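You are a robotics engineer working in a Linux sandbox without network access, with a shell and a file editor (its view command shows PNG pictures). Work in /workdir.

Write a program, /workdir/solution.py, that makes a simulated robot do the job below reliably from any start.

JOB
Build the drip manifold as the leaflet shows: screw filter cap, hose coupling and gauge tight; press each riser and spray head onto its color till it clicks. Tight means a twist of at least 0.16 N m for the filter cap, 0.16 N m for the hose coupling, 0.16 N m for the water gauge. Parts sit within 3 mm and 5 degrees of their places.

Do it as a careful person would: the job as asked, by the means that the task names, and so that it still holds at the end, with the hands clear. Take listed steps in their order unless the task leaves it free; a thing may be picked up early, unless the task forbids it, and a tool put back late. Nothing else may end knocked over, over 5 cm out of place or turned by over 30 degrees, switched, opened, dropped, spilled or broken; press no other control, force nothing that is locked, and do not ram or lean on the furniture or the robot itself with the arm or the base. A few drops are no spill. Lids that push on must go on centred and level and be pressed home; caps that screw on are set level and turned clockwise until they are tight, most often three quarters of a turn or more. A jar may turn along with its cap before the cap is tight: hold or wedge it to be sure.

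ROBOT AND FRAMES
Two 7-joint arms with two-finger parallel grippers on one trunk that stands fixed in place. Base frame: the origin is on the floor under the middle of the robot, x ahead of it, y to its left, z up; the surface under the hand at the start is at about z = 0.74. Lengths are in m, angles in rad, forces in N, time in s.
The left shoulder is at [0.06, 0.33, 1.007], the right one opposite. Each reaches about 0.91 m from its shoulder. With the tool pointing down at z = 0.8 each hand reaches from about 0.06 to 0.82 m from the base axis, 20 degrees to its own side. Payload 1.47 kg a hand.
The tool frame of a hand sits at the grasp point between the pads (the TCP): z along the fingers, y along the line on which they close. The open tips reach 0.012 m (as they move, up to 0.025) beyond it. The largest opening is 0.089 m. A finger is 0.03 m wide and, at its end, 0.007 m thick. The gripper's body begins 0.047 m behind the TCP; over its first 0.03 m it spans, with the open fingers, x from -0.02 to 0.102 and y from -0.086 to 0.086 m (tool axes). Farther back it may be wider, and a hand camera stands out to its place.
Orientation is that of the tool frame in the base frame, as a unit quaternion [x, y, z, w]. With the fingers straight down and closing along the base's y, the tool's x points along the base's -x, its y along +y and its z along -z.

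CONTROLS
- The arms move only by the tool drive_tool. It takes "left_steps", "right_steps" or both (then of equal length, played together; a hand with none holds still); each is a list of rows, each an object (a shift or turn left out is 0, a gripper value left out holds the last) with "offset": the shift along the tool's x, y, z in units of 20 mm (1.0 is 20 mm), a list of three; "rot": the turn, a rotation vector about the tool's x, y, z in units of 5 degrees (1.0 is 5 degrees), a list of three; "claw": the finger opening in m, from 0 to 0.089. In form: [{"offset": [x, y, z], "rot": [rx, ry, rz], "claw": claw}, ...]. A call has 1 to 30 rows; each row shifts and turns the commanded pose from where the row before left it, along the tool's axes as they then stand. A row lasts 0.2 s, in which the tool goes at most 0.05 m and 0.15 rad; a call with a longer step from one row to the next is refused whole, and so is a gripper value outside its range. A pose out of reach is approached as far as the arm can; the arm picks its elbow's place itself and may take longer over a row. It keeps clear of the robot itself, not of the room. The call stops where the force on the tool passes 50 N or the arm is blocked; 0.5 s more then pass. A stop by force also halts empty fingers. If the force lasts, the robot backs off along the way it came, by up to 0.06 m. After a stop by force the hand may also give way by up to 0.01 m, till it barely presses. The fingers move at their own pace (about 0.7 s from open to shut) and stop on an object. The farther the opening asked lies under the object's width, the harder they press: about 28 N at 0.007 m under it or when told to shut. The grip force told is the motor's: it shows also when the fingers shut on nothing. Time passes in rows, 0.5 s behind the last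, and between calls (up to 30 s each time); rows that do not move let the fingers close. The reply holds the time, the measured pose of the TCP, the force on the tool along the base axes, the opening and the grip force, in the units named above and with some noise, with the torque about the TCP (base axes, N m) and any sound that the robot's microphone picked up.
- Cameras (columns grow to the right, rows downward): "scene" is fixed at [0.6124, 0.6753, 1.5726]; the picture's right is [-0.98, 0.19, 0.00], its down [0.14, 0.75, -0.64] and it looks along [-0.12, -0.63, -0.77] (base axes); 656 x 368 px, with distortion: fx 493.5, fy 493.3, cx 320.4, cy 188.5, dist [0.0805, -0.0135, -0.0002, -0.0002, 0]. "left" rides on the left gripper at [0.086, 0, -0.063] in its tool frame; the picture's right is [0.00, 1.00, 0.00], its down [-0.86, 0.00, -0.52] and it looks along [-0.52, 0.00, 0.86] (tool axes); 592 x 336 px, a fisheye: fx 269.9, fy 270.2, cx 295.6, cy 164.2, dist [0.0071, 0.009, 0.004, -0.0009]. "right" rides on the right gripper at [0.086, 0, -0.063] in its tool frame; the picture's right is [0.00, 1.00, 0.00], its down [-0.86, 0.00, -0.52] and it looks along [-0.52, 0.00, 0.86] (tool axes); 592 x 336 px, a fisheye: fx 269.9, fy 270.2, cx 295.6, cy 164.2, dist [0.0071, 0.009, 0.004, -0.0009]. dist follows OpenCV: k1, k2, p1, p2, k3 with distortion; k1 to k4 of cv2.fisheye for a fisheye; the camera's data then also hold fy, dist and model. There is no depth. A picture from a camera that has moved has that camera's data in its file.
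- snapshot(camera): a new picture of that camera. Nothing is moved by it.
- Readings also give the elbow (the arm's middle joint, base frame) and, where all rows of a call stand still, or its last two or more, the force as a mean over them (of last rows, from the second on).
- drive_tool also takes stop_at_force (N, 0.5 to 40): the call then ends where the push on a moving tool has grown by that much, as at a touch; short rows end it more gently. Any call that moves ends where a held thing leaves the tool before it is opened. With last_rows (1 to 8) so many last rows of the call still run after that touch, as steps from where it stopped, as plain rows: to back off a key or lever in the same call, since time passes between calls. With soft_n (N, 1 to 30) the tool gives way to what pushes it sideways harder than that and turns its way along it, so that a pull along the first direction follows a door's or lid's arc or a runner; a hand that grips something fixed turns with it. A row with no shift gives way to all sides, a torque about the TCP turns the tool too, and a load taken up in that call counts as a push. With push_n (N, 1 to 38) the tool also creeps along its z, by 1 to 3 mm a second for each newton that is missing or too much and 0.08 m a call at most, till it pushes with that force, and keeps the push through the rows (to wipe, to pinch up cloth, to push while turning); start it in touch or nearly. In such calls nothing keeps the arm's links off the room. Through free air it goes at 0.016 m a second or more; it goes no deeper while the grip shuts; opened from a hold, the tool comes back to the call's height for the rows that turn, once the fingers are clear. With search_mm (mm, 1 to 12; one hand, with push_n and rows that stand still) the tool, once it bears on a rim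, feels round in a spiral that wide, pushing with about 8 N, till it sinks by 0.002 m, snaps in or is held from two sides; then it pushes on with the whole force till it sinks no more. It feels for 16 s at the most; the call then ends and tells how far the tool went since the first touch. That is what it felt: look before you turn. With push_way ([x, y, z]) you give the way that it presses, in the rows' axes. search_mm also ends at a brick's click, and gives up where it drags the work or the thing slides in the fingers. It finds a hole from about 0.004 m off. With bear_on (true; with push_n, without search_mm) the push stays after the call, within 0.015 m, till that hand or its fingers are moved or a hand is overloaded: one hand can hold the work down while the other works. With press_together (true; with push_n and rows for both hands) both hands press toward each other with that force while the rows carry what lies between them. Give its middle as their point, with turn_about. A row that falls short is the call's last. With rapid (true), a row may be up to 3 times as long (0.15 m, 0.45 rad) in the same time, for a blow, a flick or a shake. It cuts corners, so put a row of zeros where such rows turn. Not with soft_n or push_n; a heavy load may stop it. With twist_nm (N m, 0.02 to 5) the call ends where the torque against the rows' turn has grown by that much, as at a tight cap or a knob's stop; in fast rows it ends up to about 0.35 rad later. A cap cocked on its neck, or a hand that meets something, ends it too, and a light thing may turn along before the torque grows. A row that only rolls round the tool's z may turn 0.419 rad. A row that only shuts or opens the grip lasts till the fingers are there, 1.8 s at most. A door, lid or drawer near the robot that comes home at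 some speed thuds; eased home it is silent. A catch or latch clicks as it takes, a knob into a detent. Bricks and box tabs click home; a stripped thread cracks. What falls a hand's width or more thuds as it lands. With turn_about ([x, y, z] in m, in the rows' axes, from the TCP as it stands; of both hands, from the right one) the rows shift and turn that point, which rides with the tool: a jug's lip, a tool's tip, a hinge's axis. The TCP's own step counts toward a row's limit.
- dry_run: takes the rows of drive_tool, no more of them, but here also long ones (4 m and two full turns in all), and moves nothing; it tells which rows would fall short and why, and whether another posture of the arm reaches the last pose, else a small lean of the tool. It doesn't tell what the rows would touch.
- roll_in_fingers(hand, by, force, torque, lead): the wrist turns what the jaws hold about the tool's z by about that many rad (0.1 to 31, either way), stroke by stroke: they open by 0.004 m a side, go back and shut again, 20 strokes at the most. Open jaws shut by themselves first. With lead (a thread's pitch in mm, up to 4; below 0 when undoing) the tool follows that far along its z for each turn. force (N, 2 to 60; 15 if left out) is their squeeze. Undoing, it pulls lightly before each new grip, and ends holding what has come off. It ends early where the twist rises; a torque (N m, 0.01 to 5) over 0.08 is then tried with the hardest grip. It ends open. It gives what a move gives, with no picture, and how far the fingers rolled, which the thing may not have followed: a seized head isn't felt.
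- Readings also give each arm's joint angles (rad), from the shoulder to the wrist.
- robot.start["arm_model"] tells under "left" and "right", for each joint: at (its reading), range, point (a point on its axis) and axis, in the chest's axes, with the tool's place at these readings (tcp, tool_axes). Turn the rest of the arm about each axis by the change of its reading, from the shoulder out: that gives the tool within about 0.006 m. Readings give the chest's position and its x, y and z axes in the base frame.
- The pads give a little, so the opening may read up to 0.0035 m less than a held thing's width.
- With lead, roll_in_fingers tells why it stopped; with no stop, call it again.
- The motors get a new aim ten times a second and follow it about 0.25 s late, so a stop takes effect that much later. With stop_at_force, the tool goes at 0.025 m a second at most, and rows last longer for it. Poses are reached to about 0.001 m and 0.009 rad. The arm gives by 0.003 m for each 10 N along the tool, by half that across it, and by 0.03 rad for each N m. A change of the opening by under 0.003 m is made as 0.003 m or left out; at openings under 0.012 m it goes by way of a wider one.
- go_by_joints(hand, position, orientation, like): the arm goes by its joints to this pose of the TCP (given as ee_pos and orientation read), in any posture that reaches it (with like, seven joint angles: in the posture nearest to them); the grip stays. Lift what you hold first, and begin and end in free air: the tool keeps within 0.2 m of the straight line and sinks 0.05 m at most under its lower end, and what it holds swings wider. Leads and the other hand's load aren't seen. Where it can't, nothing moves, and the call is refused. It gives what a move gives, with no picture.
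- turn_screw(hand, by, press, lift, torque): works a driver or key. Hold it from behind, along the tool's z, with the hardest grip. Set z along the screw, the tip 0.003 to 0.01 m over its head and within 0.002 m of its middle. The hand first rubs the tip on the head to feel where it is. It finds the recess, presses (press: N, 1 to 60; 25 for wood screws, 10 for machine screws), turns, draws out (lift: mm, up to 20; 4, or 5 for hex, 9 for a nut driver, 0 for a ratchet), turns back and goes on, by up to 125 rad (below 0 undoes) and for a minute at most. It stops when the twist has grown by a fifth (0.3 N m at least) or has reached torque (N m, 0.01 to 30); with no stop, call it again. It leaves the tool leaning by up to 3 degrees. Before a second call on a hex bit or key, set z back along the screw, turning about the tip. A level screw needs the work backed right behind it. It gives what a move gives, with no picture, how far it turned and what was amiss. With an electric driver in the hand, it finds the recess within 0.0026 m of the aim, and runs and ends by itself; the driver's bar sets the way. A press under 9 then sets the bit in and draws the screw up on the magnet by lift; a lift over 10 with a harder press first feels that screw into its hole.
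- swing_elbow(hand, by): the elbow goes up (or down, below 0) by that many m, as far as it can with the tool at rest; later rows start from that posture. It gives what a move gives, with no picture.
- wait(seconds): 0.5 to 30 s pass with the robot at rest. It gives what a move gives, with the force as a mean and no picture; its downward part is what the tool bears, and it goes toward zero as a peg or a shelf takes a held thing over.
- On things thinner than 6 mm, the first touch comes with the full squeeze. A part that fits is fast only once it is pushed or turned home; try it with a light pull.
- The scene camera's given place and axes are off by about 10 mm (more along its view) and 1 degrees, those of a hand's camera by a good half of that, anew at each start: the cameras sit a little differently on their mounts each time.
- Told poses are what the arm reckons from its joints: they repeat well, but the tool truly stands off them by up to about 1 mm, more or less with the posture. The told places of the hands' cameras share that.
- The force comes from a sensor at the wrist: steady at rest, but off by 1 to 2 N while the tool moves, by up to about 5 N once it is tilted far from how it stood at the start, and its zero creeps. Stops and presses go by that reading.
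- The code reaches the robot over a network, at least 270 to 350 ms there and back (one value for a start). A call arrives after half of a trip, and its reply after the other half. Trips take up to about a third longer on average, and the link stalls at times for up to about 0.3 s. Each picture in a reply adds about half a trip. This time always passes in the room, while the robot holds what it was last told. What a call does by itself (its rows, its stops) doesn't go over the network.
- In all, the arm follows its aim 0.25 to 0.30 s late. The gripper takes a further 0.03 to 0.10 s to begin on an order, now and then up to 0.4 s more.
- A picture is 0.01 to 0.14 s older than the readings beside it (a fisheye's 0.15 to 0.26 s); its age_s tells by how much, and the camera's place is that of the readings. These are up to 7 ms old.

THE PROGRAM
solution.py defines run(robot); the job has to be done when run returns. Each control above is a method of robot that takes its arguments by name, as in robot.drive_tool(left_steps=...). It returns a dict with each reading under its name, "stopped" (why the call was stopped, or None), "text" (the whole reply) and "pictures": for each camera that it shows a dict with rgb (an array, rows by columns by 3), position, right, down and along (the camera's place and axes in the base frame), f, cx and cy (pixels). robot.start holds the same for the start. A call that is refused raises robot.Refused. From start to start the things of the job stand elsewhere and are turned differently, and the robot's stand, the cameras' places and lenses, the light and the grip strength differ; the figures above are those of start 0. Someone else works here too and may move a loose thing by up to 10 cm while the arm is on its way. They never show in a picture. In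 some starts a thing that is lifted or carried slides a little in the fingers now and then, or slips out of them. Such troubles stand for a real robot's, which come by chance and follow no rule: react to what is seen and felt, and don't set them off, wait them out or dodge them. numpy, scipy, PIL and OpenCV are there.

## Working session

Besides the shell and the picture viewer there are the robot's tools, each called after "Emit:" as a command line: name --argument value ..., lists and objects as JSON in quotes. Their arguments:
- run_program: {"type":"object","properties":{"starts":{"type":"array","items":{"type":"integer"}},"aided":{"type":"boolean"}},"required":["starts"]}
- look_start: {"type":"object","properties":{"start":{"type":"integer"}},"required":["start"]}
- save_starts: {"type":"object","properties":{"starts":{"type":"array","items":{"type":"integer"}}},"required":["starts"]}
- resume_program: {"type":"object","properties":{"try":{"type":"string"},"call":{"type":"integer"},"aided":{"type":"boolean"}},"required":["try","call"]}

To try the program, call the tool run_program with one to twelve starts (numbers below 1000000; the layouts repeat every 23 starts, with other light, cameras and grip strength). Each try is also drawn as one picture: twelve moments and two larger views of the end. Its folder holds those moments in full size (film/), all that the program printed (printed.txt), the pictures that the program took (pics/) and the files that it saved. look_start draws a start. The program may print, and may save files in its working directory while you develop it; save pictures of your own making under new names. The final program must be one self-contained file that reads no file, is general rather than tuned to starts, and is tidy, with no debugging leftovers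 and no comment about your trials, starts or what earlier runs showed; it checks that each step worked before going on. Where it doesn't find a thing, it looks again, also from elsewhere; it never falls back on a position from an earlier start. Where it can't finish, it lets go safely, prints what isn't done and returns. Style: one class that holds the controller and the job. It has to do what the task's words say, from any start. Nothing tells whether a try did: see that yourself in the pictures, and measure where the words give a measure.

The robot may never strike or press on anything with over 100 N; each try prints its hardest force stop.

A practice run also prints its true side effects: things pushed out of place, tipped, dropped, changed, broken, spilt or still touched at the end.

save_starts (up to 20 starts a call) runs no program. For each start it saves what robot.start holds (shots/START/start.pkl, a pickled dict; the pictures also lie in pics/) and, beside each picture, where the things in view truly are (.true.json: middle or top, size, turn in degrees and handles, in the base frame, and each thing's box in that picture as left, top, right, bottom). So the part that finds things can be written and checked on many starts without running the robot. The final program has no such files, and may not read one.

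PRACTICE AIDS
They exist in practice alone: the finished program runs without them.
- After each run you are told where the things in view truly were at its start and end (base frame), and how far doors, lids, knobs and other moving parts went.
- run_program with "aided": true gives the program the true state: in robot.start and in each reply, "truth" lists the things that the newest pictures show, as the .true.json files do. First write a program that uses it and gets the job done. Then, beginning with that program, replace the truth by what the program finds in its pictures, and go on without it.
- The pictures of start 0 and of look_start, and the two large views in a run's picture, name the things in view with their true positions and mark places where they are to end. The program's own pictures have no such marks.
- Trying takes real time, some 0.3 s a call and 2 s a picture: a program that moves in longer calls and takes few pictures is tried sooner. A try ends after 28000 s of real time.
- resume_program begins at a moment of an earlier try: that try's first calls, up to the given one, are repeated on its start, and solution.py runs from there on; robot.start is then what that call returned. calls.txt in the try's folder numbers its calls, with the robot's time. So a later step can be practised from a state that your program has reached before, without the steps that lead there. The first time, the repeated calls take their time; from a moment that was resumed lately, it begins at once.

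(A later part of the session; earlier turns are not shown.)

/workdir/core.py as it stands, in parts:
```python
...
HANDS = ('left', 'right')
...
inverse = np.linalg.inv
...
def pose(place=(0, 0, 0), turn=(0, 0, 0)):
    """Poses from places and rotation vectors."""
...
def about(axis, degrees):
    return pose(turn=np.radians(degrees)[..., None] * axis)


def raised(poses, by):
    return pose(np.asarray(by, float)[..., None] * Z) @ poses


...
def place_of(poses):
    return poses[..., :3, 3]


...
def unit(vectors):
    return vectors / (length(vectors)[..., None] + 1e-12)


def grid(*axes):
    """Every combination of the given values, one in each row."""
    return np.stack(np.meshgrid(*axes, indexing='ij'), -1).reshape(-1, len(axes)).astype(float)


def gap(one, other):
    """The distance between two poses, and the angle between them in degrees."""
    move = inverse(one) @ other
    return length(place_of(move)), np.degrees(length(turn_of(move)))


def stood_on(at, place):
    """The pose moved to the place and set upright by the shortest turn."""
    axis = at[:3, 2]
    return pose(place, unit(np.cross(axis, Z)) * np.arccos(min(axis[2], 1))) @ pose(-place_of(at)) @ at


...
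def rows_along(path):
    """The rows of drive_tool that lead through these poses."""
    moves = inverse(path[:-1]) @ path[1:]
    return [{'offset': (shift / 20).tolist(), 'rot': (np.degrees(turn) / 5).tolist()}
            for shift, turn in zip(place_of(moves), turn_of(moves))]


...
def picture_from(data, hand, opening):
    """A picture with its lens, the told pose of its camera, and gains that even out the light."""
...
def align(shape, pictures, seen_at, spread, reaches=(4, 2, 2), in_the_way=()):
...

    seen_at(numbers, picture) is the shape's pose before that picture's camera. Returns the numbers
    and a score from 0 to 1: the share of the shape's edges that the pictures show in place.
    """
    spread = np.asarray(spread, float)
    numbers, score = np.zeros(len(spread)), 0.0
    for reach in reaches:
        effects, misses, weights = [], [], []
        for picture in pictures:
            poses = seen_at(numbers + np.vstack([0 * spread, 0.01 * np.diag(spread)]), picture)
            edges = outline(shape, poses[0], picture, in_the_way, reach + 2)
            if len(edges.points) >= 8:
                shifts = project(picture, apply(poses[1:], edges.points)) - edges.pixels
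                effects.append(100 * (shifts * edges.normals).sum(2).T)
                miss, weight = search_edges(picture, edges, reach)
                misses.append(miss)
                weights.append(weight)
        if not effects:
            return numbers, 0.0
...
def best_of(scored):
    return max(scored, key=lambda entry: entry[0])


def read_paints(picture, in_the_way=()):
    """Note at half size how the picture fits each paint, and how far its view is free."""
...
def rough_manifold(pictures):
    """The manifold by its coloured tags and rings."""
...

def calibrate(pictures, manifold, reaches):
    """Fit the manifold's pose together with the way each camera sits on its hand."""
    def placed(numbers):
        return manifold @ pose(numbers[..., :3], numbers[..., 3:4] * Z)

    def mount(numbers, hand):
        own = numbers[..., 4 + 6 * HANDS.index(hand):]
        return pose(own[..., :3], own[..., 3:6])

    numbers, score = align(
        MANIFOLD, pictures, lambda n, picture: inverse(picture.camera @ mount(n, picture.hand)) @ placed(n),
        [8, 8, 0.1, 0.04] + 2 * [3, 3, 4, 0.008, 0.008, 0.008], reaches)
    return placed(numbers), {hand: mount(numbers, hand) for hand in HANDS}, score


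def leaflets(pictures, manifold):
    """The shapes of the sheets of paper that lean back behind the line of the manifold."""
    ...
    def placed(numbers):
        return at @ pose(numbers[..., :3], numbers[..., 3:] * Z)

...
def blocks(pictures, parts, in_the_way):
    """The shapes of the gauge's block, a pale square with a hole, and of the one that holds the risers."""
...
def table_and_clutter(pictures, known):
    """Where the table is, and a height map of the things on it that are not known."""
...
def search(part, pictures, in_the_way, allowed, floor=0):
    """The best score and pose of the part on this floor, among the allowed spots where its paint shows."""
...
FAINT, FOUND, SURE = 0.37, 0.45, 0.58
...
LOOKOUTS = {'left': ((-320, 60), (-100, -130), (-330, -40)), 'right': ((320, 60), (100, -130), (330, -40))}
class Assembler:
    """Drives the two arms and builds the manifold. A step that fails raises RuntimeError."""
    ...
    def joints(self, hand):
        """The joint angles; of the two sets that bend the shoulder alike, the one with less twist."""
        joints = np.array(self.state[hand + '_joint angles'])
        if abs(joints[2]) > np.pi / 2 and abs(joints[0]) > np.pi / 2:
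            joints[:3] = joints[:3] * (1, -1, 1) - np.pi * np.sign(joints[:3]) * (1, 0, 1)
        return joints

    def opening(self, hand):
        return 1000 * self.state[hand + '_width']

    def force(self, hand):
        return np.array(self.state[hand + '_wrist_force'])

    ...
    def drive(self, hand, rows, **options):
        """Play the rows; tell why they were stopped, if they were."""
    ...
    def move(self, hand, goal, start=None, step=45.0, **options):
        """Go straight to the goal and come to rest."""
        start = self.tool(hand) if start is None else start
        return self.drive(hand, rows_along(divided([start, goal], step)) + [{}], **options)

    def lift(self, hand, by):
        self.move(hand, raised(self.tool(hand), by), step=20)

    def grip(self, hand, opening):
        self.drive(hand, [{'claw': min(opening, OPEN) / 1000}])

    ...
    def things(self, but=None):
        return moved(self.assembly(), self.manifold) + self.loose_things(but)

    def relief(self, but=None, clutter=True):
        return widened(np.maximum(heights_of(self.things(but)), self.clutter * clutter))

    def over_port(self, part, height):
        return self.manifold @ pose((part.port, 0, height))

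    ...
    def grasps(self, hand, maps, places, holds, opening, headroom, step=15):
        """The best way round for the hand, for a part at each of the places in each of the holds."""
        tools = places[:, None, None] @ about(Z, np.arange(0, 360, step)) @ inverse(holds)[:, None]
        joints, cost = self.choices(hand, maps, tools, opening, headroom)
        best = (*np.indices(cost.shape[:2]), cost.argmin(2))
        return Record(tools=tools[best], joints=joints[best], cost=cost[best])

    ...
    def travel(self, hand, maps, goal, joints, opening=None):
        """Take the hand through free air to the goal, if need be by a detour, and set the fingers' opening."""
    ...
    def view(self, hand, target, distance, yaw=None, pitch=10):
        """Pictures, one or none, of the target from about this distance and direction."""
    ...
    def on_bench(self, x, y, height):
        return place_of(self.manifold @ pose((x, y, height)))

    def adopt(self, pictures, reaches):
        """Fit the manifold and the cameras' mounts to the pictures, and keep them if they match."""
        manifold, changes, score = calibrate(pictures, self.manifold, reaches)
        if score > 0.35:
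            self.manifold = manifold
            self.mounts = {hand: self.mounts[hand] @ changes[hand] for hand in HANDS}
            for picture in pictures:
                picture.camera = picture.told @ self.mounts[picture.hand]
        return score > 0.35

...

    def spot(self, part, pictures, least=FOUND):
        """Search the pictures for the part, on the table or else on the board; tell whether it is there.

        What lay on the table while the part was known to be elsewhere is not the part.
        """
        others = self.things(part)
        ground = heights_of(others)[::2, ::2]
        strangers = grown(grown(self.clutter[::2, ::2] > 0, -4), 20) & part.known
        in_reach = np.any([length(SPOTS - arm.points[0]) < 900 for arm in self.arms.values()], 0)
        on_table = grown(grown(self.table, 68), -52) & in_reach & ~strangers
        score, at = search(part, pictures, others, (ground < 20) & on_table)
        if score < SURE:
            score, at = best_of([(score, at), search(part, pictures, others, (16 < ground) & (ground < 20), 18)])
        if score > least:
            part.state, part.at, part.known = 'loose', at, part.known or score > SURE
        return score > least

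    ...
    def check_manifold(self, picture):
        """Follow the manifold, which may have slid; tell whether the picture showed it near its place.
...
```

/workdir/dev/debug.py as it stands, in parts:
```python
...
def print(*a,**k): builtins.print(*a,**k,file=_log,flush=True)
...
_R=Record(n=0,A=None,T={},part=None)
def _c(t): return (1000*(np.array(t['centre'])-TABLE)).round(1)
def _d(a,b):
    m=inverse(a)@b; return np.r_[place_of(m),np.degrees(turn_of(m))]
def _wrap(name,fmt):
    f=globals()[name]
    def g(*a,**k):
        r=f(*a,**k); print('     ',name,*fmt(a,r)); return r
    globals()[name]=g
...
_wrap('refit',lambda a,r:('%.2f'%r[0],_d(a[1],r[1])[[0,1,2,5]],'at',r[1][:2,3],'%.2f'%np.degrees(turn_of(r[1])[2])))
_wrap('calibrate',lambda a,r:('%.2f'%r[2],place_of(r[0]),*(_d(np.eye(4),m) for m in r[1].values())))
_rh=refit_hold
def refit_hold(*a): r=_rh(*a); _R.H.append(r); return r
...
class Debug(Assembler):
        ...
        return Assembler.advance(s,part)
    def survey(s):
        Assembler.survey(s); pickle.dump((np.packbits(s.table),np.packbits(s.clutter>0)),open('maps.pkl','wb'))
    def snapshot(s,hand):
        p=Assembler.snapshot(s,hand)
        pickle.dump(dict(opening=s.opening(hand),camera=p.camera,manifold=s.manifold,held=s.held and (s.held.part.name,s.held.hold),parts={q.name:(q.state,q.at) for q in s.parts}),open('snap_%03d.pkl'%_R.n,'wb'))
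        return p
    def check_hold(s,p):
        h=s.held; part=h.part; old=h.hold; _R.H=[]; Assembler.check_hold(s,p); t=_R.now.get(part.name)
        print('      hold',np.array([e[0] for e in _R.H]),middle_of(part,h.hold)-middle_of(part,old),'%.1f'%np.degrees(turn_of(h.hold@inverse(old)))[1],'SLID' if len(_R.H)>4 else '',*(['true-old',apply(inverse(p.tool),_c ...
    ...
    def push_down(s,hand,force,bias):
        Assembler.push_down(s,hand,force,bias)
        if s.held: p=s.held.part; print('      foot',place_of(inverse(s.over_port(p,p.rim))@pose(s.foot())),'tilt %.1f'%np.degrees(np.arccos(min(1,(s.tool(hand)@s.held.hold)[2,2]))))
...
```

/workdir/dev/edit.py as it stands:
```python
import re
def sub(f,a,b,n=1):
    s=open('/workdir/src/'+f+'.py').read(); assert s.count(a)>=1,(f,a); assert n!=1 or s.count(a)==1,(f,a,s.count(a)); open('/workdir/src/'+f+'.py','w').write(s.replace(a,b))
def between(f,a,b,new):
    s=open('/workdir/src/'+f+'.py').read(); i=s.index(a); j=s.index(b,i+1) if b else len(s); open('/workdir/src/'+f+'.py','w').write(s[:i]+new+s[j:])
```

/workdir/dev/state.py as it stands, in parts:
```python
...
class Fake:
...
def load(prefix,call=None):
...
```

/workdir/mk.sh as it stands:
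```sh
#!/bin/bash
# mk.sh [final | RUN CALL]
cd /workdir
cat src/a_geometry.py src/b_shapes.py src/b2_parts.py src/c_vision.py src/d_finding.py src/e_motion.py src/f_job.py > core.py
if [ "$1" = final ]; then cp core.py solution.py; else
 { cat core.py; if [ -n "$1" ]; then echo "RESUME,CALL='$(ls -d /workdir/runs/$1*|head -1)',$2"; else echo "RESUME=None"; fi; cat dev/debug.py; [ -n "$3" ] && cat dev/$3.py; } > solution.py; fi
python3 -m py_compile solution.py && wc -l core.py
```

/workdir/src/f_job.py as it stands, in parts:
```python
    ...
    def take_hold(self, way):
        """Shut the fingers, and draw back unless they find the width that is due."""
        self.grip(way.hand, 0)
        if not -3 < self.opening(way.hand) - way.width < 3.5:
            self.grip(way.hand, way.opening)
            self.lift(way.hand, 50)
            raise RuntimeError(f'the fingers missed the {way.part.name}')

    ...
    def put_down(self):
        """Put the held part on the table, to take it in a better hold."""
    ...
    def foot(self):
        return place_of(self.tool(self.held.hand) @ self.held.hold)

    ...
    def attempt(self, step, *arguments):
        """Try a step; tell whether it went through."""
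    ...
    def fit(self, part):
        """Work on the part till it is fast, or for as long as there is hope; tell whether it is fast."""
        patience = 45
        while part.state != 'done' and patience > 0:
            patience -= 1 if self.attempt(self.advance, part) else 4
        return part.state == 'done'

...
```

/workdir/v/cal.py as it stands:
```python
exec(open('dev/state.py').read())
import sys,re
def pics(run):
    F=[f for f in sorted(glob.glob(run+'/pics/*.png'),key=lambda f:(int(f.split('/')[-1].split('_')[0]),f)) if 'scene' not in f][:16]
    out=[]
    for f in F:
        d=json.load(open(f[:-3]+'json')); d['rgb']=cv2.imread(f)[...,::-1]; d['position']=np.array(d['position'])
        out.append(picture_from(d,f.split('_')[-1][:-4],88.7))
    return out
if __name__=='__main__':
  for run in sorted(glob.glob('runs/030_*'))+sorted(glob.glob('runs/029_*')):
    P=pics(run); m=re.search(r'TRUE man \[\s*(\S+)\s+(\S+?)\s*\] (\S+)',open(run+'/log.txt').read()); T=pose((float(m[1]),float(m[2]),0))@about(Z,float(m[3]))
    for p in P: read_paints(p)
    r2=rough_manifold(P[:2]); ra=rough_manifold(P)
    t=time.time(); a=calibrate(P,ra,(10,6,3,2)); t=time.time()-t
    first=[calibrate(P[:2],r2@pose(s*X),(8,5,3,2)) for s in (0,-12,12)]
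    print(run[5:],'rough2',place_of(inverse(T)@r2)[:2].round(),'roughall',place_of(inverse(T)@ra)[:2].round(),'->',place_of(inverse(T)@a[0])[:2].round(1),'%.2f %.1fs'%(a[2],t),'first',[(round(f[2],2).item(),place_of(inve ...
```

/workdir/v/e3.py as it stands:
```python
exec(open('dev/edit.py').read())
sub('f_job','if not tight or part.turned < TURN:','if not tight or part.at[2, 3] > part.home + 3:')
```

```bash
cd /workdir && cat > v/e4.py <<'EOF'
exec(open('dev/edit.py').read())
between('e_motion','    def adopt','    def spot','''    def adopt(self, pictures, guesses):
        """Fit the manifold, from the best of these guesses, and the cameras' mounts; tell whether they match."""
        score, self.manifold, changes = best_of(calibrate(pictures, guess) for guess in guesses)
        self.mounts = {hand: self.mounts[hand] @ changes[hand] for hand in HANDS}
        return score > FOUND

    def locate(self, pictures):
        """Find the manifold in the pictures, taking nothing as known; tell whether it is there."""
        self.mounts = {hand: np.eye(4) for hand in HANDS}
        self.prepare(pictures)
        return self.adopt(pictures, rough_manifold(pictures) @ pose(grid((-9, 0, 9), (-9, 0, 9), (0,))))

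    def prepare(self, pictures, in_the_way=()):
        for picture in pictures:
            picture.camera = picture.told @ self.mounts[picture.hand]
            read_paints(picture, in_the_way)

    def find_manifold(self):
        """Find the manifold from where the hands stand, else from higher up and other sides."""
        pictures = [picture_from(self.state['pictures'][hand], hand, self.opening(hand)) for hand in HANDS]
        for shift, turn in (((60, 0, 70), 40), ((60, 0, 0), 50), ((-120, 60, 0), 45), (None, None)):
            if self.locate(pictures):
                return pictures
            for hand, side in zip(HANDS, (1, -1)) if shift else ():
                tool = self.tool(hand)
                self.move(hand, pose(place_of(tool) + np.multiply(shift, (1, side, 1)))
                          @ about(Z, side * turn) @ pose(-place_of(tool)) @ tool)
                pictures.append(self.snapshot(hand))
        self.manifold = None
        raise RuntimeError('the manifold is nowhere to be seen')

    def tour(self):
        """Pictures of the manifold from close by and of the bench round it, by each hand."""
        pictures = []
        for hand, side, middle in zip(HANDS, (1, -1), (-20, 70)):
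            close = self.on_bench(middle, 0, 85)
            far = [self.on_bench(x, y, 130) for x, y in LOOKOUTS[hand]]
            for target, distance, yaw, pitch in ((close, 180, 15, 0), (far[0], 200, 45, 10), (close, 170, 90, 20),
                                                 (far[1], 220, 90, 25), (far[2], 200, 135, 15),
                                                 (close, 180, 180, 25), (close, 180, 255, 5)):
                pictures += self.view(hand, target, distance, side * yaw, pitch)
        return pictures

    def survey(self):
        """Look at the bench from many sides: this tells how the cameras sit and where all things are."""
        pictures = self.find_manifold()
        self.prepare(pictures)
        self.fixtures = leaflets(pictures, self.manifold)
        for _ in range(3):
            closer = self.tour()
            if self.locate(closer):
                break
        else:
            raise RuntimeError('the pictures of the manifold do not agree')
        self.prepare(closer)
        self.adopt(closer, [self.manifold])
        pictures += closer
        self.prepare(pictures)
        self.fixtures = leaflets(pictures, self.manifold)
        self.prepare(pictures, self.things())
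        self.table = table_and_clutter(pictures, self.things())[0]
        for part in self.parts:
            self.spot(part, pictures)
        self.fixtures += blocks(pictures, self.parts, self.things())
        self.clutter = table_and_clutter(pictures, self.things())[1]

''')
sub('d_finding','''def calibrate(pictures, manifold, reaches):
    """Fit the manifold's pose together with the way each camera sits on its hand."""''','''def calibrate(pictures, manifold):
    """The score and pose of the manifold, fitted together with the way each camera sits on its hand."""''')
sub('d_finding','''0.008], reaches)
    return placed(numbers), {hand: mount(numbers, hand) for hand in HANDS}, score''','''0.008], (9, 5, 3, 2, 2))
    return score, placed(numbers), {hand: mount(numbers, hand) for hand in HANDS}''')
sub('e_motion','''            for picture in pictures:
                read_paints(picture)
            score, at = refit''','''            self.prepare(pictures)
            score, at = refit''')
s=open('dev/debug.py').read()
s=s.replace("_wrap('calibrate',lambda a,r:('%.2f'%r[2],place_of(r[0]),*(_d(np.eye(4),m) for m in r[1].values())))\n","")
s=s.replace("    def survey(s):","    def adopt(s,P,G):\n        r=Assembler.adopt(s,P,G); print('      calibrate',r,len(P),place_of(s.manifold),*(_d(np.eye(4),m) for m in s.mounts.values())); return r\n    def survey(s):")
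open('dev/debug.py','w').write(s)
EOF
./py v/e4.py; ./mk.sh; cat > v/cal2.py <<'EOF'
exec(open('v/cal.py').read().split("if __name__")[0])
for run in sorted(glob.glob('runs/030_*')):
    P=pics(run); L=open(run+'/log.txt').read(); m=re.search(r'TRUE man \[\s*(\S+)\s+(\S+?)\s*\] (\S+)',L); T=pose((float(m[1]),float(m[2]),0))@about(Z,float(m[3]))
    A=Assembler(Fake(pickle.load(open('shots/0/start.pkl','rb')))); t=time.time()
    a=A.locate(P[:2]); e=place_of(inverse(T)@A.manifold)[:2]; b=A.locate(P[2:]); A.prepare(P[2:]); m1=A.mounts['left']; c=A.adopt(P[2:],[A.manifold])
    print(run[5:],a,e.round(),b,c,place_of(inverse(T)@A.manifold)[:2].round(1),place_of(m1),place_of(A.mounts['left']),'%.1fs'%(time.time()-t))
EOF
./py v/cal2.py
```

```text
1743 core.py
030_start27 True [-1. -7.] True True [ 0.5 -1. ] [-9.55  3.27  1.35] [-9.6   3.26  1.28] 6.9s
030_start29 True [-2. -5.] True True [-0.4  0.5] [-2.48  0.2   7.02] [-2.46  0.2   6.93] 7.0s
030_start31 True [-6. -4.] True True [ 0.5 -1. ] [-5.21  1.47 -1.14] [-5.22  1.42 -1.14] 7.4s
030_start32 True [-3. -6.] True True [-1.1  0.6] [-0.6   3.94 13.62] [-0.62  4.13 13.5 ] 7.1s
030_start33 True [ 2. -7.] True True [ 1.2 -0.6] [2.29 6.86 1.95] [2.27 6.99 2.1 ] 7.4s
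030_start34 True [-5.  1.] True True [ 0.6 -0.3] [-1.44 -0.87 -0.47] [-1.45 -0.87 -0.43] 7.7s
030_start37 False [ 2. -6.] True True [-0.3 -0.4] [ 6.34  7.89 -6.49] [ 6.37  7.89 -6.27] 7.1s
030_start38 True [3. 2.] True True [-1.6  0.5] [  2.7    3.94 -12.48] [  2.63   4.12 -12.57] 7.3s
030_start39 True [5. 3.] True True [ 0.7 -0.7] [ 0.7  -3.05 -0.39] [ 0.7  -3.09 -0.41] 7.0s
030_start41 True [-1.  2.] True True [-0.3  0.2] [0.03 1.08 3.21] [0.   1.04 3.35] 7.3s
030_start82 True [2. 0.] True True [-0.2 -0.1] [ 1.33 -3.98 -5.16] [ 1.36 -4.09 -5.24] 7.5s
```

```bash
cd /workdir && cat > v/e4.py <<'EOF'
exec(open('dev/edit.py').read())
between('e_motion','    def adopt','    def prepare','''    def locate(self, pictures, least):
        """Fit the manifold and the cameras' mounts to the pictures; keep them, and tell so, if they match."""
        for picture in pictures:
            picture.camera = picture.told
            read_paints(picture)
        guesses = rough_manifold(pictures) @ pose(grid((-9, 0, 9), (-9, 0, 9), (0,)))
        score, manifold, mounts = best_of(calibrate(pictures, guess) for guess in guesses)
        if score > least:
            self.manifold, self.mounts = manifold, mounts
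        return score > least

''')
sub('e_motion','if self.locate(pictures):','if self.locate(pictures, FAINT):')
sub('e_motion','''        self.manifold = None
        raise''','''        raise''')
sub('e_motion','if self.locate(closer):','if self.locate(closer, FOUND):')
sub('e_motion','''        self.prepare(closer)
        self.adopt(closer, [self.manifold])
''','')
s=open('dev/debug.py').read()
s=s.replace("def adopt(s,P,G):\n        r=Assembler.adopt(s,P,G)","def locate(s,P,G):\n        r=Assembler.locate(s,P,G)").replace("print('      calibrate',r,len(P),place_of(s.manifold),","print('      calibrate',r,len(P),r and place_of(s.manifold),")
open('dev/debug.py','w').write(s)
EOF
./py v/e4.py; cat > dev/seat.py <<'EOF'

_rng=np.random.default_rng(int(time.time()*1e3)%10**6)
def _truth(s,hand,part):
    p=s.snapshot(hand); t=_R.now.get(part.name); return p,(None if t is None else (_c(t),t['tilt']))
def _cycle(s,part,method,d,curve):
    held,hand=s.held,s.held.hand
    maps,rise=s.relief(),part.rim-part.seat+25
    way=s.grasps(hand,maps,s.over_port(part,part.seat)[None],held.hold[None],held.opening,rise)
    if not held.direct or not np.isfinite(way.cost[0,0]): return s.put_down()
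    if gap(s.tool(hand),way.tools[0,0])[0]>45: s.travel(hand,maps,raised(way.tools[0,0],rise),way.joints[0,0])
    fw=unit(s.tool(hand)[:3,2]*(1,1,0))
    for height in (5,3.5):
        p,t0=_truth(s,hand,part); s.check_hold(p)
        if not s.check_manifold(p): return
        goal=stood_on(p.tool@held.hold,place_of(s.over_port(part,part.rim+height))+d*fw)@inverse(held.hold)
        s.move(hand,goal,p.tool,step=8,stop_at_force=4)
    bias=s.force(hand)[2]; f0=s.foot(); feet=[]
    for f in {'A':(5,),'B':(5,10),'C':(5,10,16),'D':(5,10),'E':(3,5,5)}[method]:
        s.push_down(hand,f,bias); feet.append([(s.foot()-f0)@fw,s.foot()[2]-part.rim])
    p,t1=_truth(s,hand,part)
    s.drive(hand,[{}]*3); res=s.force(hand)[2]-bias
    if curve:
        out=[]
        for dz in [1]*3+[-1]*7+[1]*7+[-1]*3:
            s.drive(hand,rows_along(np.array([s.tool(hand),raised(s.tool(hand),dz)]))+[{}]*3); out.append((round(s.foot()[2]-part.rim,1),round(s.force(hand)[2]-bias,1)))
        print('CURVE',part.name,np.array(out).T.tolist())
    if method=='D':
        for k in range(4):
            if s.force(hand)[2]-bias<1: break
            s.drive(hand,rows_along(np.array([s.tool(hand),raised(s.tool(hand),.7)]))+[{}]*3)
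    res2=s.force(hand)[2]-bias; z=s.foot()[2]-part.rim
    s.held=None; s.grip(hand,held.opening); s.drive(hand,[{}]*4); p,t2=_truth(s,hand,part)
    on=t2 is not None and t2[0][2]>part.rim+3
    print('CYCLE',dict(n=_R.n,part=part.name[:3],up=int(s.tool(hand)[2,0]>0),m=method,d=float(d),t0=t0 and t0[1],t1=t1 and t1[1],z1=t1 and round(float(part.rim+10.4-t1[0][2]),1),feet=np.round(feet,1).tolist(),res=round(float(res),1),res2=round(float(res2),1),on=bool(on),t2=t2 and t2[1],z2=t2 and round(float(part.rim+10.4-t2[0][2]),1),clicked=s.clicked))
    if not on:
        part.state,part.at='lost',s.over_port(part,part.seat); s.lift(hand,40); return
    s.take_hold(held); s.held=held; s.lift(hand,12)
    p,t3=_truth(s,hand,part)
    if t3 is None or t3[1]>3 or abs(t2[0][2]-t1[0][2])>1.5 or _rng.random()<.15: s.lift(hand,20); held.direct=False
def _build(s):
    s.survey(); P={p.name:p for p in s.parts}
    for colour in ('yellow','red'):
        if not s.fit(P[colour+' riser']): return
        part=P[colour+' spray head']; k=0; bad=0; _R.part=part
        while k<20 and bad<8:
            if part.state!='held': bad+=not s.attempt(s.advance,part); continue
            s.clicked=False
            bad+=not s.attempt(_cycle,s,part,'ABCDE'[_rng.integers(5)] if k else 'A',_rng.choice([-1.5,0,0,1.5]) if k else 0,k==0); k+=1
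        if s.held: s.attempt(s.put_down)
Debug.build=_build
EOF
./mk.sh "" "" seat
```

```text
1739 core.py
```

Emit:
run_program --starts '[27,32,33,37,82,38]' --aided true

```text
start 27: the program ran to its end; ended at 1174 s after 718 calls; force stops 0; side effects: none; picture: runs/031_start27/film.png
truly, at the start (base frame, m): drip manifold middle [0.679, -0.089, 0.78], turned -89.0 degrees; filter screen middle [0.527, 0.16, 0.763], turned 108.0 degrees; filter cap middle [0.593, 0.163, 0.754], turned 1.0 degrees; hose coupling middle [0.576, -0.168, 0.753], turned -101.0 degrees; water gauge middle [0.552, -0.095, 0.759], turned -32.0 degrees; red riser middle [0.518, -0.203, 0.748], turned 151.0 degrees; red spray head middle [0.588, -0.266, 0.748], turned 108.0 degrees; yellow riser middle [0.692, -0.339, 0.787], turned -87.0 degrees; yellow spray head middle [0.604, 0.219, 0.748], turned -120.0 degrees; green riser middle [0.53, -0.347, 0.795], turned -87.0 degrees; green spray head middle [0.733, -0.416, 0.748], turned -15.0 degrees; blue riser middle [0.638, -0.342, 0.802], turned -87.0 degrees; blue spray head middle [0.677, 0.146, 0.748], turned -33.0 degrees; gauge block middle [0.555, 0.02, 0.748], turned -90.0 degrees; riser block middle [0.611, -0.343, 0.749], turned -87.0 degrees
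truly, at the end (base frame, m): drip manifold middle [0.675, -0.093, 0.78], turned -90.0 degrees; filter screen middle [0.527, 0.16, 0.763], turned 108.0 degrees; filter cap middle [0.593, 0.163, 0.754], turned 1.0 degrees; hose coupling middle [0.576, -0.168, 0.753], turned -101.0 degrees; water gauge middle [0.552, -0.095, 0.759], turned -32.0 degrees; red riser middle [0.675, -0.133, 0.823], turned 124.0 degrees; red spray head middle [0.517, -0.049, 0.748], turned -3.0 degrees; yellow riser middle [0.676, -0.17, 0.831], turned -46.0 degrees; yellow spray head middle [0.676, -0.17, 0.873], turned -16.0 degrees; green riser middle [0.53, -0.347, 0.795], turned -87.0 degrees; green spray head middle [0.733, -0.416, 0.748], turned -15.0 degrees; blue riser middle [0.638, -0.342, 0.802], turned -87.0 degrees; blue spray head middle [0.677, 0.146, 0.748], turned -33.0 degrees; gauge block middle [0.555, 0.02, 0.748], turned -90.0 degrees; manifold leaflet middle [0.849, -0.085, 0.873], turned -90.0 degrees; riser block middle [0.611, -0.343, 0.749], turned -87.0 degrees
Setback: the yellow spray head is not where it was.
Setback: the yellow spray head is nowhere to be seen.
Setback: the fingers met something beside the yellow spray head.
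Setback: the fingers missed the yellow spray head.
Setback: the fingers missed the yellow spray head.
Setback: the fingers missed the yellow spray head.
Setback: the fingers missed the yellow spray head.
Setback: there is no room to grasp the yellow spray head.
END t 1173.8 cpu 81 rss 146

start 32: the program ran to its end; ended at 1029 s after 716 calls; force stops 0; side effects: none; picture: runs/031_start32/film.png
truly, at the start (base frame, m): drip manifold middle [0.702, -0.006, 0.78], turned -92.0 degrees; filter screen middle [0.723, 0.244, 0.763], turned 81.0 degrees; filter cap middle [0.718, 0.35, 0.754], turned -179.0 degrees; hose coupling middle [0.623, 0.324, 0.753], turned -163.0 degrees; water gauge middle [0.592, 0.199, 0.759], turned -19.0 degrees; red riser middle [0.594, -0.157, 0.748], turned -102.0 degrees; red spray head middle [0.595, -0.317, 0.748], turned 70.0 degrees; yellow riser middle [0.737, -0.254, 0.787], turned -95.0 degrees; yellow spray head middle [0.59, 0.05, 0.748], turned -128.0 degrees; green riser middle [0.576, -0.239, 0.795], turned -95.0 degrees; green spray head middle [0.875, -0.268, 0.748], turned 105.0 degrees; blue riser middle [0.683, -0.249, 0.802], turned -95.0 degrees; blue spray head middle [0.536, 0.067, 0.748], turned 27.0 degrees; gauge block middle [0.605, 0.12, 0.748], turned -90.0 degrees; riser block middle [0.656, -0.247, 0.749], turned -95.0 degrees; thumb nut middle [0.59, 0.463, 0.747], turned -90.0 degrees
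truly, at the end (base frame, m): drip manifold middle [0.699, -0.02, 0.78], turned -99.0 degrees; filter screen middle [0.723, 0.244, 0.763], turned 81.0 degrees; filter cap middle [0.718, 0.35, 0.754], turned -179.0 degrees; hose coupling middle [0.623, 0.324, 0.753], turned -163.0 degrees; water gauge middle [0.592, 0.199, 0.759], turned -19.0 degrees; red riser middle [0.692, -0.059, 0.823], turned 126.0 degrees; red spray head middle [0.758, -0.021, 0.748], turned 107.0 degrees; yellow riser middle [0.686, -0.096, 0.831], turned -100.0 degrees; yellow spray head middle [0.578, 0.029, 0.748], turned -91.0 degrees; green riser middle [0.576, -0.239, 0.795], turned -95.0 degrees; green spray head middle [0.875, -0.268, 0.748], turned 105.0 degrees; blue riser middle [0.683, -0.249, 0.802], turned -95.0 degrees; blue spray head middle [0.536, 0.067, 0.748], turned 27.0 degrees; manifold leaflet middle [0.869, 0.036, 0.873], turned -90.0 degrees; gauge block middle [0.605, 0.12, 0.748], turned -90.0 degrees; riser block middle [0.656, -0.247, 0.749], turned -95.0 degrees
Setback: there is no room to grasp the red spray head.
Setback: there is no room to grasp the red spray head.
Setback: there is no room to grasp the red spray head.
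Setback: there is no room to grasp the red spray head.
Setback: there is no room to grasp the red spray head.
Setback: there is no room to grasp the red spray head.
Setback: there is no room to grasp the red spray head.
Setback: there is no room to grasp the red spray head.
END t 1028.1 cpu 48 rss 146

start 33: the program ran to its end; ended at 1059 s after 773 calls; force stops 0; side effects: none; picture: runs/031_start33/film.png
truly, at the start (base frame, m): drip manifold middle [0.625, 0.081, 0.78], turned -89.0 degrees; filter screen middle [0.457, 0.107, 0.763], turned -37.0 degrees; filter cap middle [0.574, 0.454, 0.754], turned 112.0 degrees; hose coupling middle [0.472, 0.05, 0.753], turned 75.0 degrees; water gauge middle [0.651, 0.306, 0.759], turned 21.0 degrees; red riser middle [0.607, -0.207, 0.748], turned -114.0 degrees; red spray head middle [0.527, 0.103, 0.748], turned 49.0 degrees; yellow riser middle [0.651, -0.147, 0.787], turned -90.0 degrees; yellow spray head middle [0.536, -0.076, 0.748], turned -54.0 degrees; green riser middle [0.489, -0.147, 0.795], turned -90.0 degrees; green spray head middle [0.49, 0.305, 0.748], turned 48.0 degrees; blue riser middle [0.597, -0.147, 0.802], turned -90.0 degrees; blue spray head middle [0.534, -0.015, 0.748], turned 104.0 degrees; riser block middle [0.57, -0.147, 0.749], turned -90.0 degrees; gauge block middle [0.505, 0.22, 0.748], turned -90.0 degrees
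truly, at the end (base frame, m): drip manifold middle [0.615, 0.078, 0.78], turned -91.0 degrees; filter screen middle [0.457, 0.107, 0.763], turned -37.0 degrees; filter cap middle [0.574, 0.454, 0.754], turned 112.0 degrees; hose coupling middle [0.472, 0.05, 0.753], turned 75.0 degrees; water gauge middle [0.651, 0.306, 0.759], turned 21.0 degrees; red riser middle [0.614, 0.038, 0.823], turned 167.0 degrees; red spray head middle [0.436, 0.22, 0.748], turned 60.0 degrees; yellow riser middle [0.613, 0.001, 0.831], turned -85.0 degrees; yellow spray head middle [0.496, 0.145, 0.748], turned -30.0 degrees; green riser middle [0.489, -0.147, 0.795], turned -90.0 degrees; green spray head middle [0.49, 0.305, 0.748], turned 48.0 degrees; blue riser middle [0.597, -0.147, 0.802], turned -90.0 degrees; blue spray head middle [0.534, -0.015, 0.748], turned 104.0 degrees; gauge block middle [0.505, 0.22, 0.748], turned -90.0 degrees; thumb nut middle [0.49, 0.563, 0.747], turned -90.0 degrees; manifold leaflet middle [0.799, 0.115, 0.873], turned -90.0 degrees
END t 1059.3 cpu 41 rss 146

start 37: the program ran to its end; ended at 1095 s after 699 calls; force stops 0; side effects: none; picture: runs/031_start37/film.png
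truly, at the start (base frame, m): drip manifold middle [0.632, -0.035, 0.78], turned -90.0 degrees; filter screen middle [0.549, 0.257, 0.763], turned 68.0 degrees; filter cap middle [0.639, 0.311, 0.754], turned 139.0 degrees; hose coupling middle [0.542, -0.074, 0.753], turned 174.0 degrees; water gauge middle [0.448, 0.291, 0.759], turned 4.0 degrees; red riser middle [0.48, -0.134, 0.748], turned -115.0 degrees; red spray head middle [0.53, -0.172, 0.748], turned 51.0 degrees; yellow riser middle [0.657, -0.332, 0.787], turned -95.0 degrees; yellow spray head middle [0.493, -0.088, 0.748], turned 9.0 degrees; green riser middle [0.496, -0.316, 0.795], turned -95.0 degrees; green spray head middle [0.796, -0.291, 0.748], turned -53.0 degrees; blue riser middle [0.603, -0.327, 0.802], turned -95.0 degrees; blue spray head middle [0.598, 0.176, 0.748], turned 84.0 degrees; gauge block middle [0.505, 0.07, 0.748], turned -90.0 degrees; riser block middle [0.576, -0.324, 0.749], turned -95.0 degrees; thumb nut middle [0.49, 0.413, 0.747], turned -90.0 degrees
truly, at the end (base frame, m): drip manifold middle [0.631, -0.079, 0.78], turned -90.0 degrees; filter screen middle [0.549, 0.257, 0.763], turned 68.0 degrees; filter cap middle [0.639, 0.311, 0.754], turned 139.0 degrees; hose coupling middle [0.526, -0.107, 0.753], turned -88.0 degrees; water gauge middle [0.448, 0.291, 0.759], turned 4.0 degrees; red riser middle [0.631, -0.119, 0.823], turned 137.0 degrees; red spray head middle [0.536, -0.167, 0.748], turned 0.0 degrees; yellow riser middle [0.631, -0.156, 0.831], turned -78.0 degrees; yellow spray head middle [0.549, -0.237, 0.748], turned -12.0 degrees; green riser middle [0.495, -0.316, 0.795], turned -95.0 degrees; green spray head middle [0.796, -0.291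, 0.748], turned -53.0 degrees; blue riser middle [0.603, -0.326, 0.802], turned -95.0 degrees; blue spray head middle [0.598, 0.176, 0.748], turned 84.0 degrees; riser block middle [0.576, -0.324, 0.749], turned -95.0 degrees; gauge block middle [0.505, 0.07, 0.748], turned -90.0 degrees; manifold leaflet middle [0.801, -0.034, 0.873], turned -90.0 degrees
Setback: there is no room to grasp the yellow spray head.
Setback: there is no room to grasp the yellow spray head.
Setback: there is no room to grasp the yellow spray head.
Setback: there is no room to grasp the yellow spray head.
Setback: there is no room to grasp the yellow spray head.
Setback: there is no room to grasp the yellow spray head.
Setback: there is no room to grasp the yellow spray head.
Setback: there is no room to grasp the yellow spray head.
END t 1094.4 cpu 87 rss 148

start 82: the program ran to its end; ended at 1378 s after 802 calls; force stops 0; side effects: none; picture: runs/031_start82/film.png
truly, at the start (base frame, m): drip manifold middle [0.605, 0.001, 0.78], turned -90.0 degrees; filter screen middle [0.764, 0.319, 0.763], turned -133.0 degrees; filter cap middle [0.46, 0.218, 0.754], turned 80.0 degrees; hose coupling middle [0.612, 0.294, 0.753], turned 72.0 degrees; water gauge middle [0.637, 0.386, 0.759], turned 133.0 degrees; red riser middle [0.517, -0.145, 0.748], turned 145.0 degrees; red spray head middle [0.439, 0.036, 0.748], turned -99.0 degrees; yellow riser middle [0.623, -0.26, 0.787], turned -85.0 degrees; yellow spray head middle [0.47, -0.189, 0.748], turned 15.0 degrees; green riser middle [0.462, -0.275, 0.795], turned -85.0 degrees; green spray head middle [0.482, 0.01, 0.748], turned 5.0 degrees; blue riser middle [0.569, -0.265, 0.802], turned -85.0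 degrees; blue spray head middle [0.806, -0.278, 0.748], turned -143.0 degrees; riser block middle [0.542, -0.268, 0.749], turned -85.0 degrees; gauge block middle [0.505, 0.12, 0.748], turned -90.0 degrees; manifold leaflet middle [0.794, -0.027, 0.873], turned -90.0 degrees
truly, at the end (base frame, m): drip manifold middle [0.605, -0.007, 0.78], turned -90.0 degrees; filter screen middle [0.764, 0.319, 0.763], turned -133.0 degrees; filter cap middle [0.46, 0.218, 0.754], turned 80.0 degrees; hose coupling middle [0.612, 0.294, 0.753], turned 72.0 degrees; water gauge middle [0.637, 0.386, 0.759], turned 133.0 degrees; red riser middle [0.605, -0.047, 0.823], turned 137.0 degrees; red spray head middle [0.443, 0.042, 0.748], turned 29.0 degrees; yellow riser middle [0.604, -0.084, 0.831], turned -54.0 degrees; yellow spray head middle [0.604, -0.084, 0.873], turned 153.0 degrees; green riser middle [0.462, -0.275, 0.795], turned -85.0 degrees; green spray head middle [0.482, 0.01, 0.748], turned 5.0 degrees; blue riser middle [0.569, -0.265, 0.802], turned -85.0 degrees; blue spray head middle [0.806, -0.278, 0.748], turned -143.0 degrees; gauge block middle [0.505, 0.12, 0.748], turned -90.0 degrees; riser block middle [0.542, -0.268, 0.749], turned -85.0 degrees; manifold leaflet middle [0.794, -0.027, 0.873], turned -90.0 degrees
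Setback: the yellow spray head is nowhere to be seen.
Setback: the yellow spray head is not where it was.
Setback: the yellow spray head is not where it was.
Setback: the yellow spray head is not where it was.
Setback: the yellow spray head is not where it was.
Setback: the yellow spray head is not where it was.
Setback: the yellow spray head is not where it was.
Setback: the yellow spray head is nowhere to be seen.
END t 1377.7 cpu 118 rss 147

start 38: the program ran to its end; ended at 1156 s after 718 calls; force stops 0; side effects: none; picture: runs/031_start38/film.png
truly, at the start (base frame, m): drip manifold middle [0.57, 0.144, 0.78], turned -95.0 degrees; filter screen middle [0.496, 0.502, 0.763], turned -116.0 degrees; filter cap middle [0.435, 0.055, 0.754], turned -177.0 degrees; hose coupling middle [0.401, 0.359, 0.753], turned -67.0 degrees; water gauge middle [0.414, 0.47, 0.759], turned 71.0 degrees; red riser middle [0.434, -0.067, 0.748], turned -107.0 degrees; red spray head middle [0.518, -0.208, 0.748], turned -36.0 degrees; yellow riser middle [0.575, -0.154, 0.787], turned -91.0 degrees; yellow spray head middle [0.597, 0.374, 0.748], turned 2.0 degrees; green riser middle [0.413, -0.151, 0.795], turned -91.0 degrees; green spray head middle [0.495, -0.066, 0.748], turned 156.0 degrees; blue riser middle [0.521, -0.153, 0.802], turned -91.0 degrees; blue spray head middle [0.454, 0.32, 0.748], turned 73.0 degrees; gauge block middle [0.455, 0.22, 0.748], turned -90.0 degrees; riser block middle [0.494, -0.152, 0.749], turned -91.0 degrees; manifold leaflet middle [0.749, 0.115, 0.873], turned -90.0 degrees
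truly, at the end (base frame, m): drip manifold middle [0.568, 0.147, 0.78], turned -95.0 degrees; filter screen middle [0.496, 0.502, 0.763], turned -116.0 degrees; filter cap middle [0.435, 0.055, 0.754], turned -177.0 degrees; hose coupling middle [0.401, 0.359, 0.753], turned -67.0 degrees; water gauge middle [0.414, 0.47, 0.759], turned 71.0 degrees; red riser middle [0.564, 0.107, 0.823], turned 141.0 degrees; red spray head middle [0.564, 0.107, 0.858], turned 174.0 degrees; yellow riser middle [0.561, 0.07, 0.831], turned -95.0 degrees; yellow spray head middle [0.393, 0.26, 0.748], turned -180.0 degrees; green riser middle [0.413, -0.151, 0.795], turned -91.0 degrees; green spray head middle [0.495, -0.066, 0.748], turned 156.0 degrees; blue riser middle [0.521, -0.153, 0.802], turned -91.0 degrees; blue spray head middle [0.454, 0.32, 0.748], turned 73.0 degrees; gauge block middle [0.455, 0.22, 0.748], turned -90.0 degrees; manifold leaflet middle [0.749, 0.115, 0.873], turned -90.0 degrees; riser block middle [0.494, -0.152, 0.749], turned -91.0 degrees
Setback: the fingers missed the red spray head.
Setback: the red spray head is not where it was.
Setback: there is no room to grasp the red spray head.
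Setback: the red spray head is not where it was.
Setback: the red spray head is not where it was.
Setback: the red spray head is nowhere to be seen.
Setback: the fingers missed the red spray head.
Setback: the fingers missed the red spray head.
END t 1156.2 cpu 91 rss 147
```

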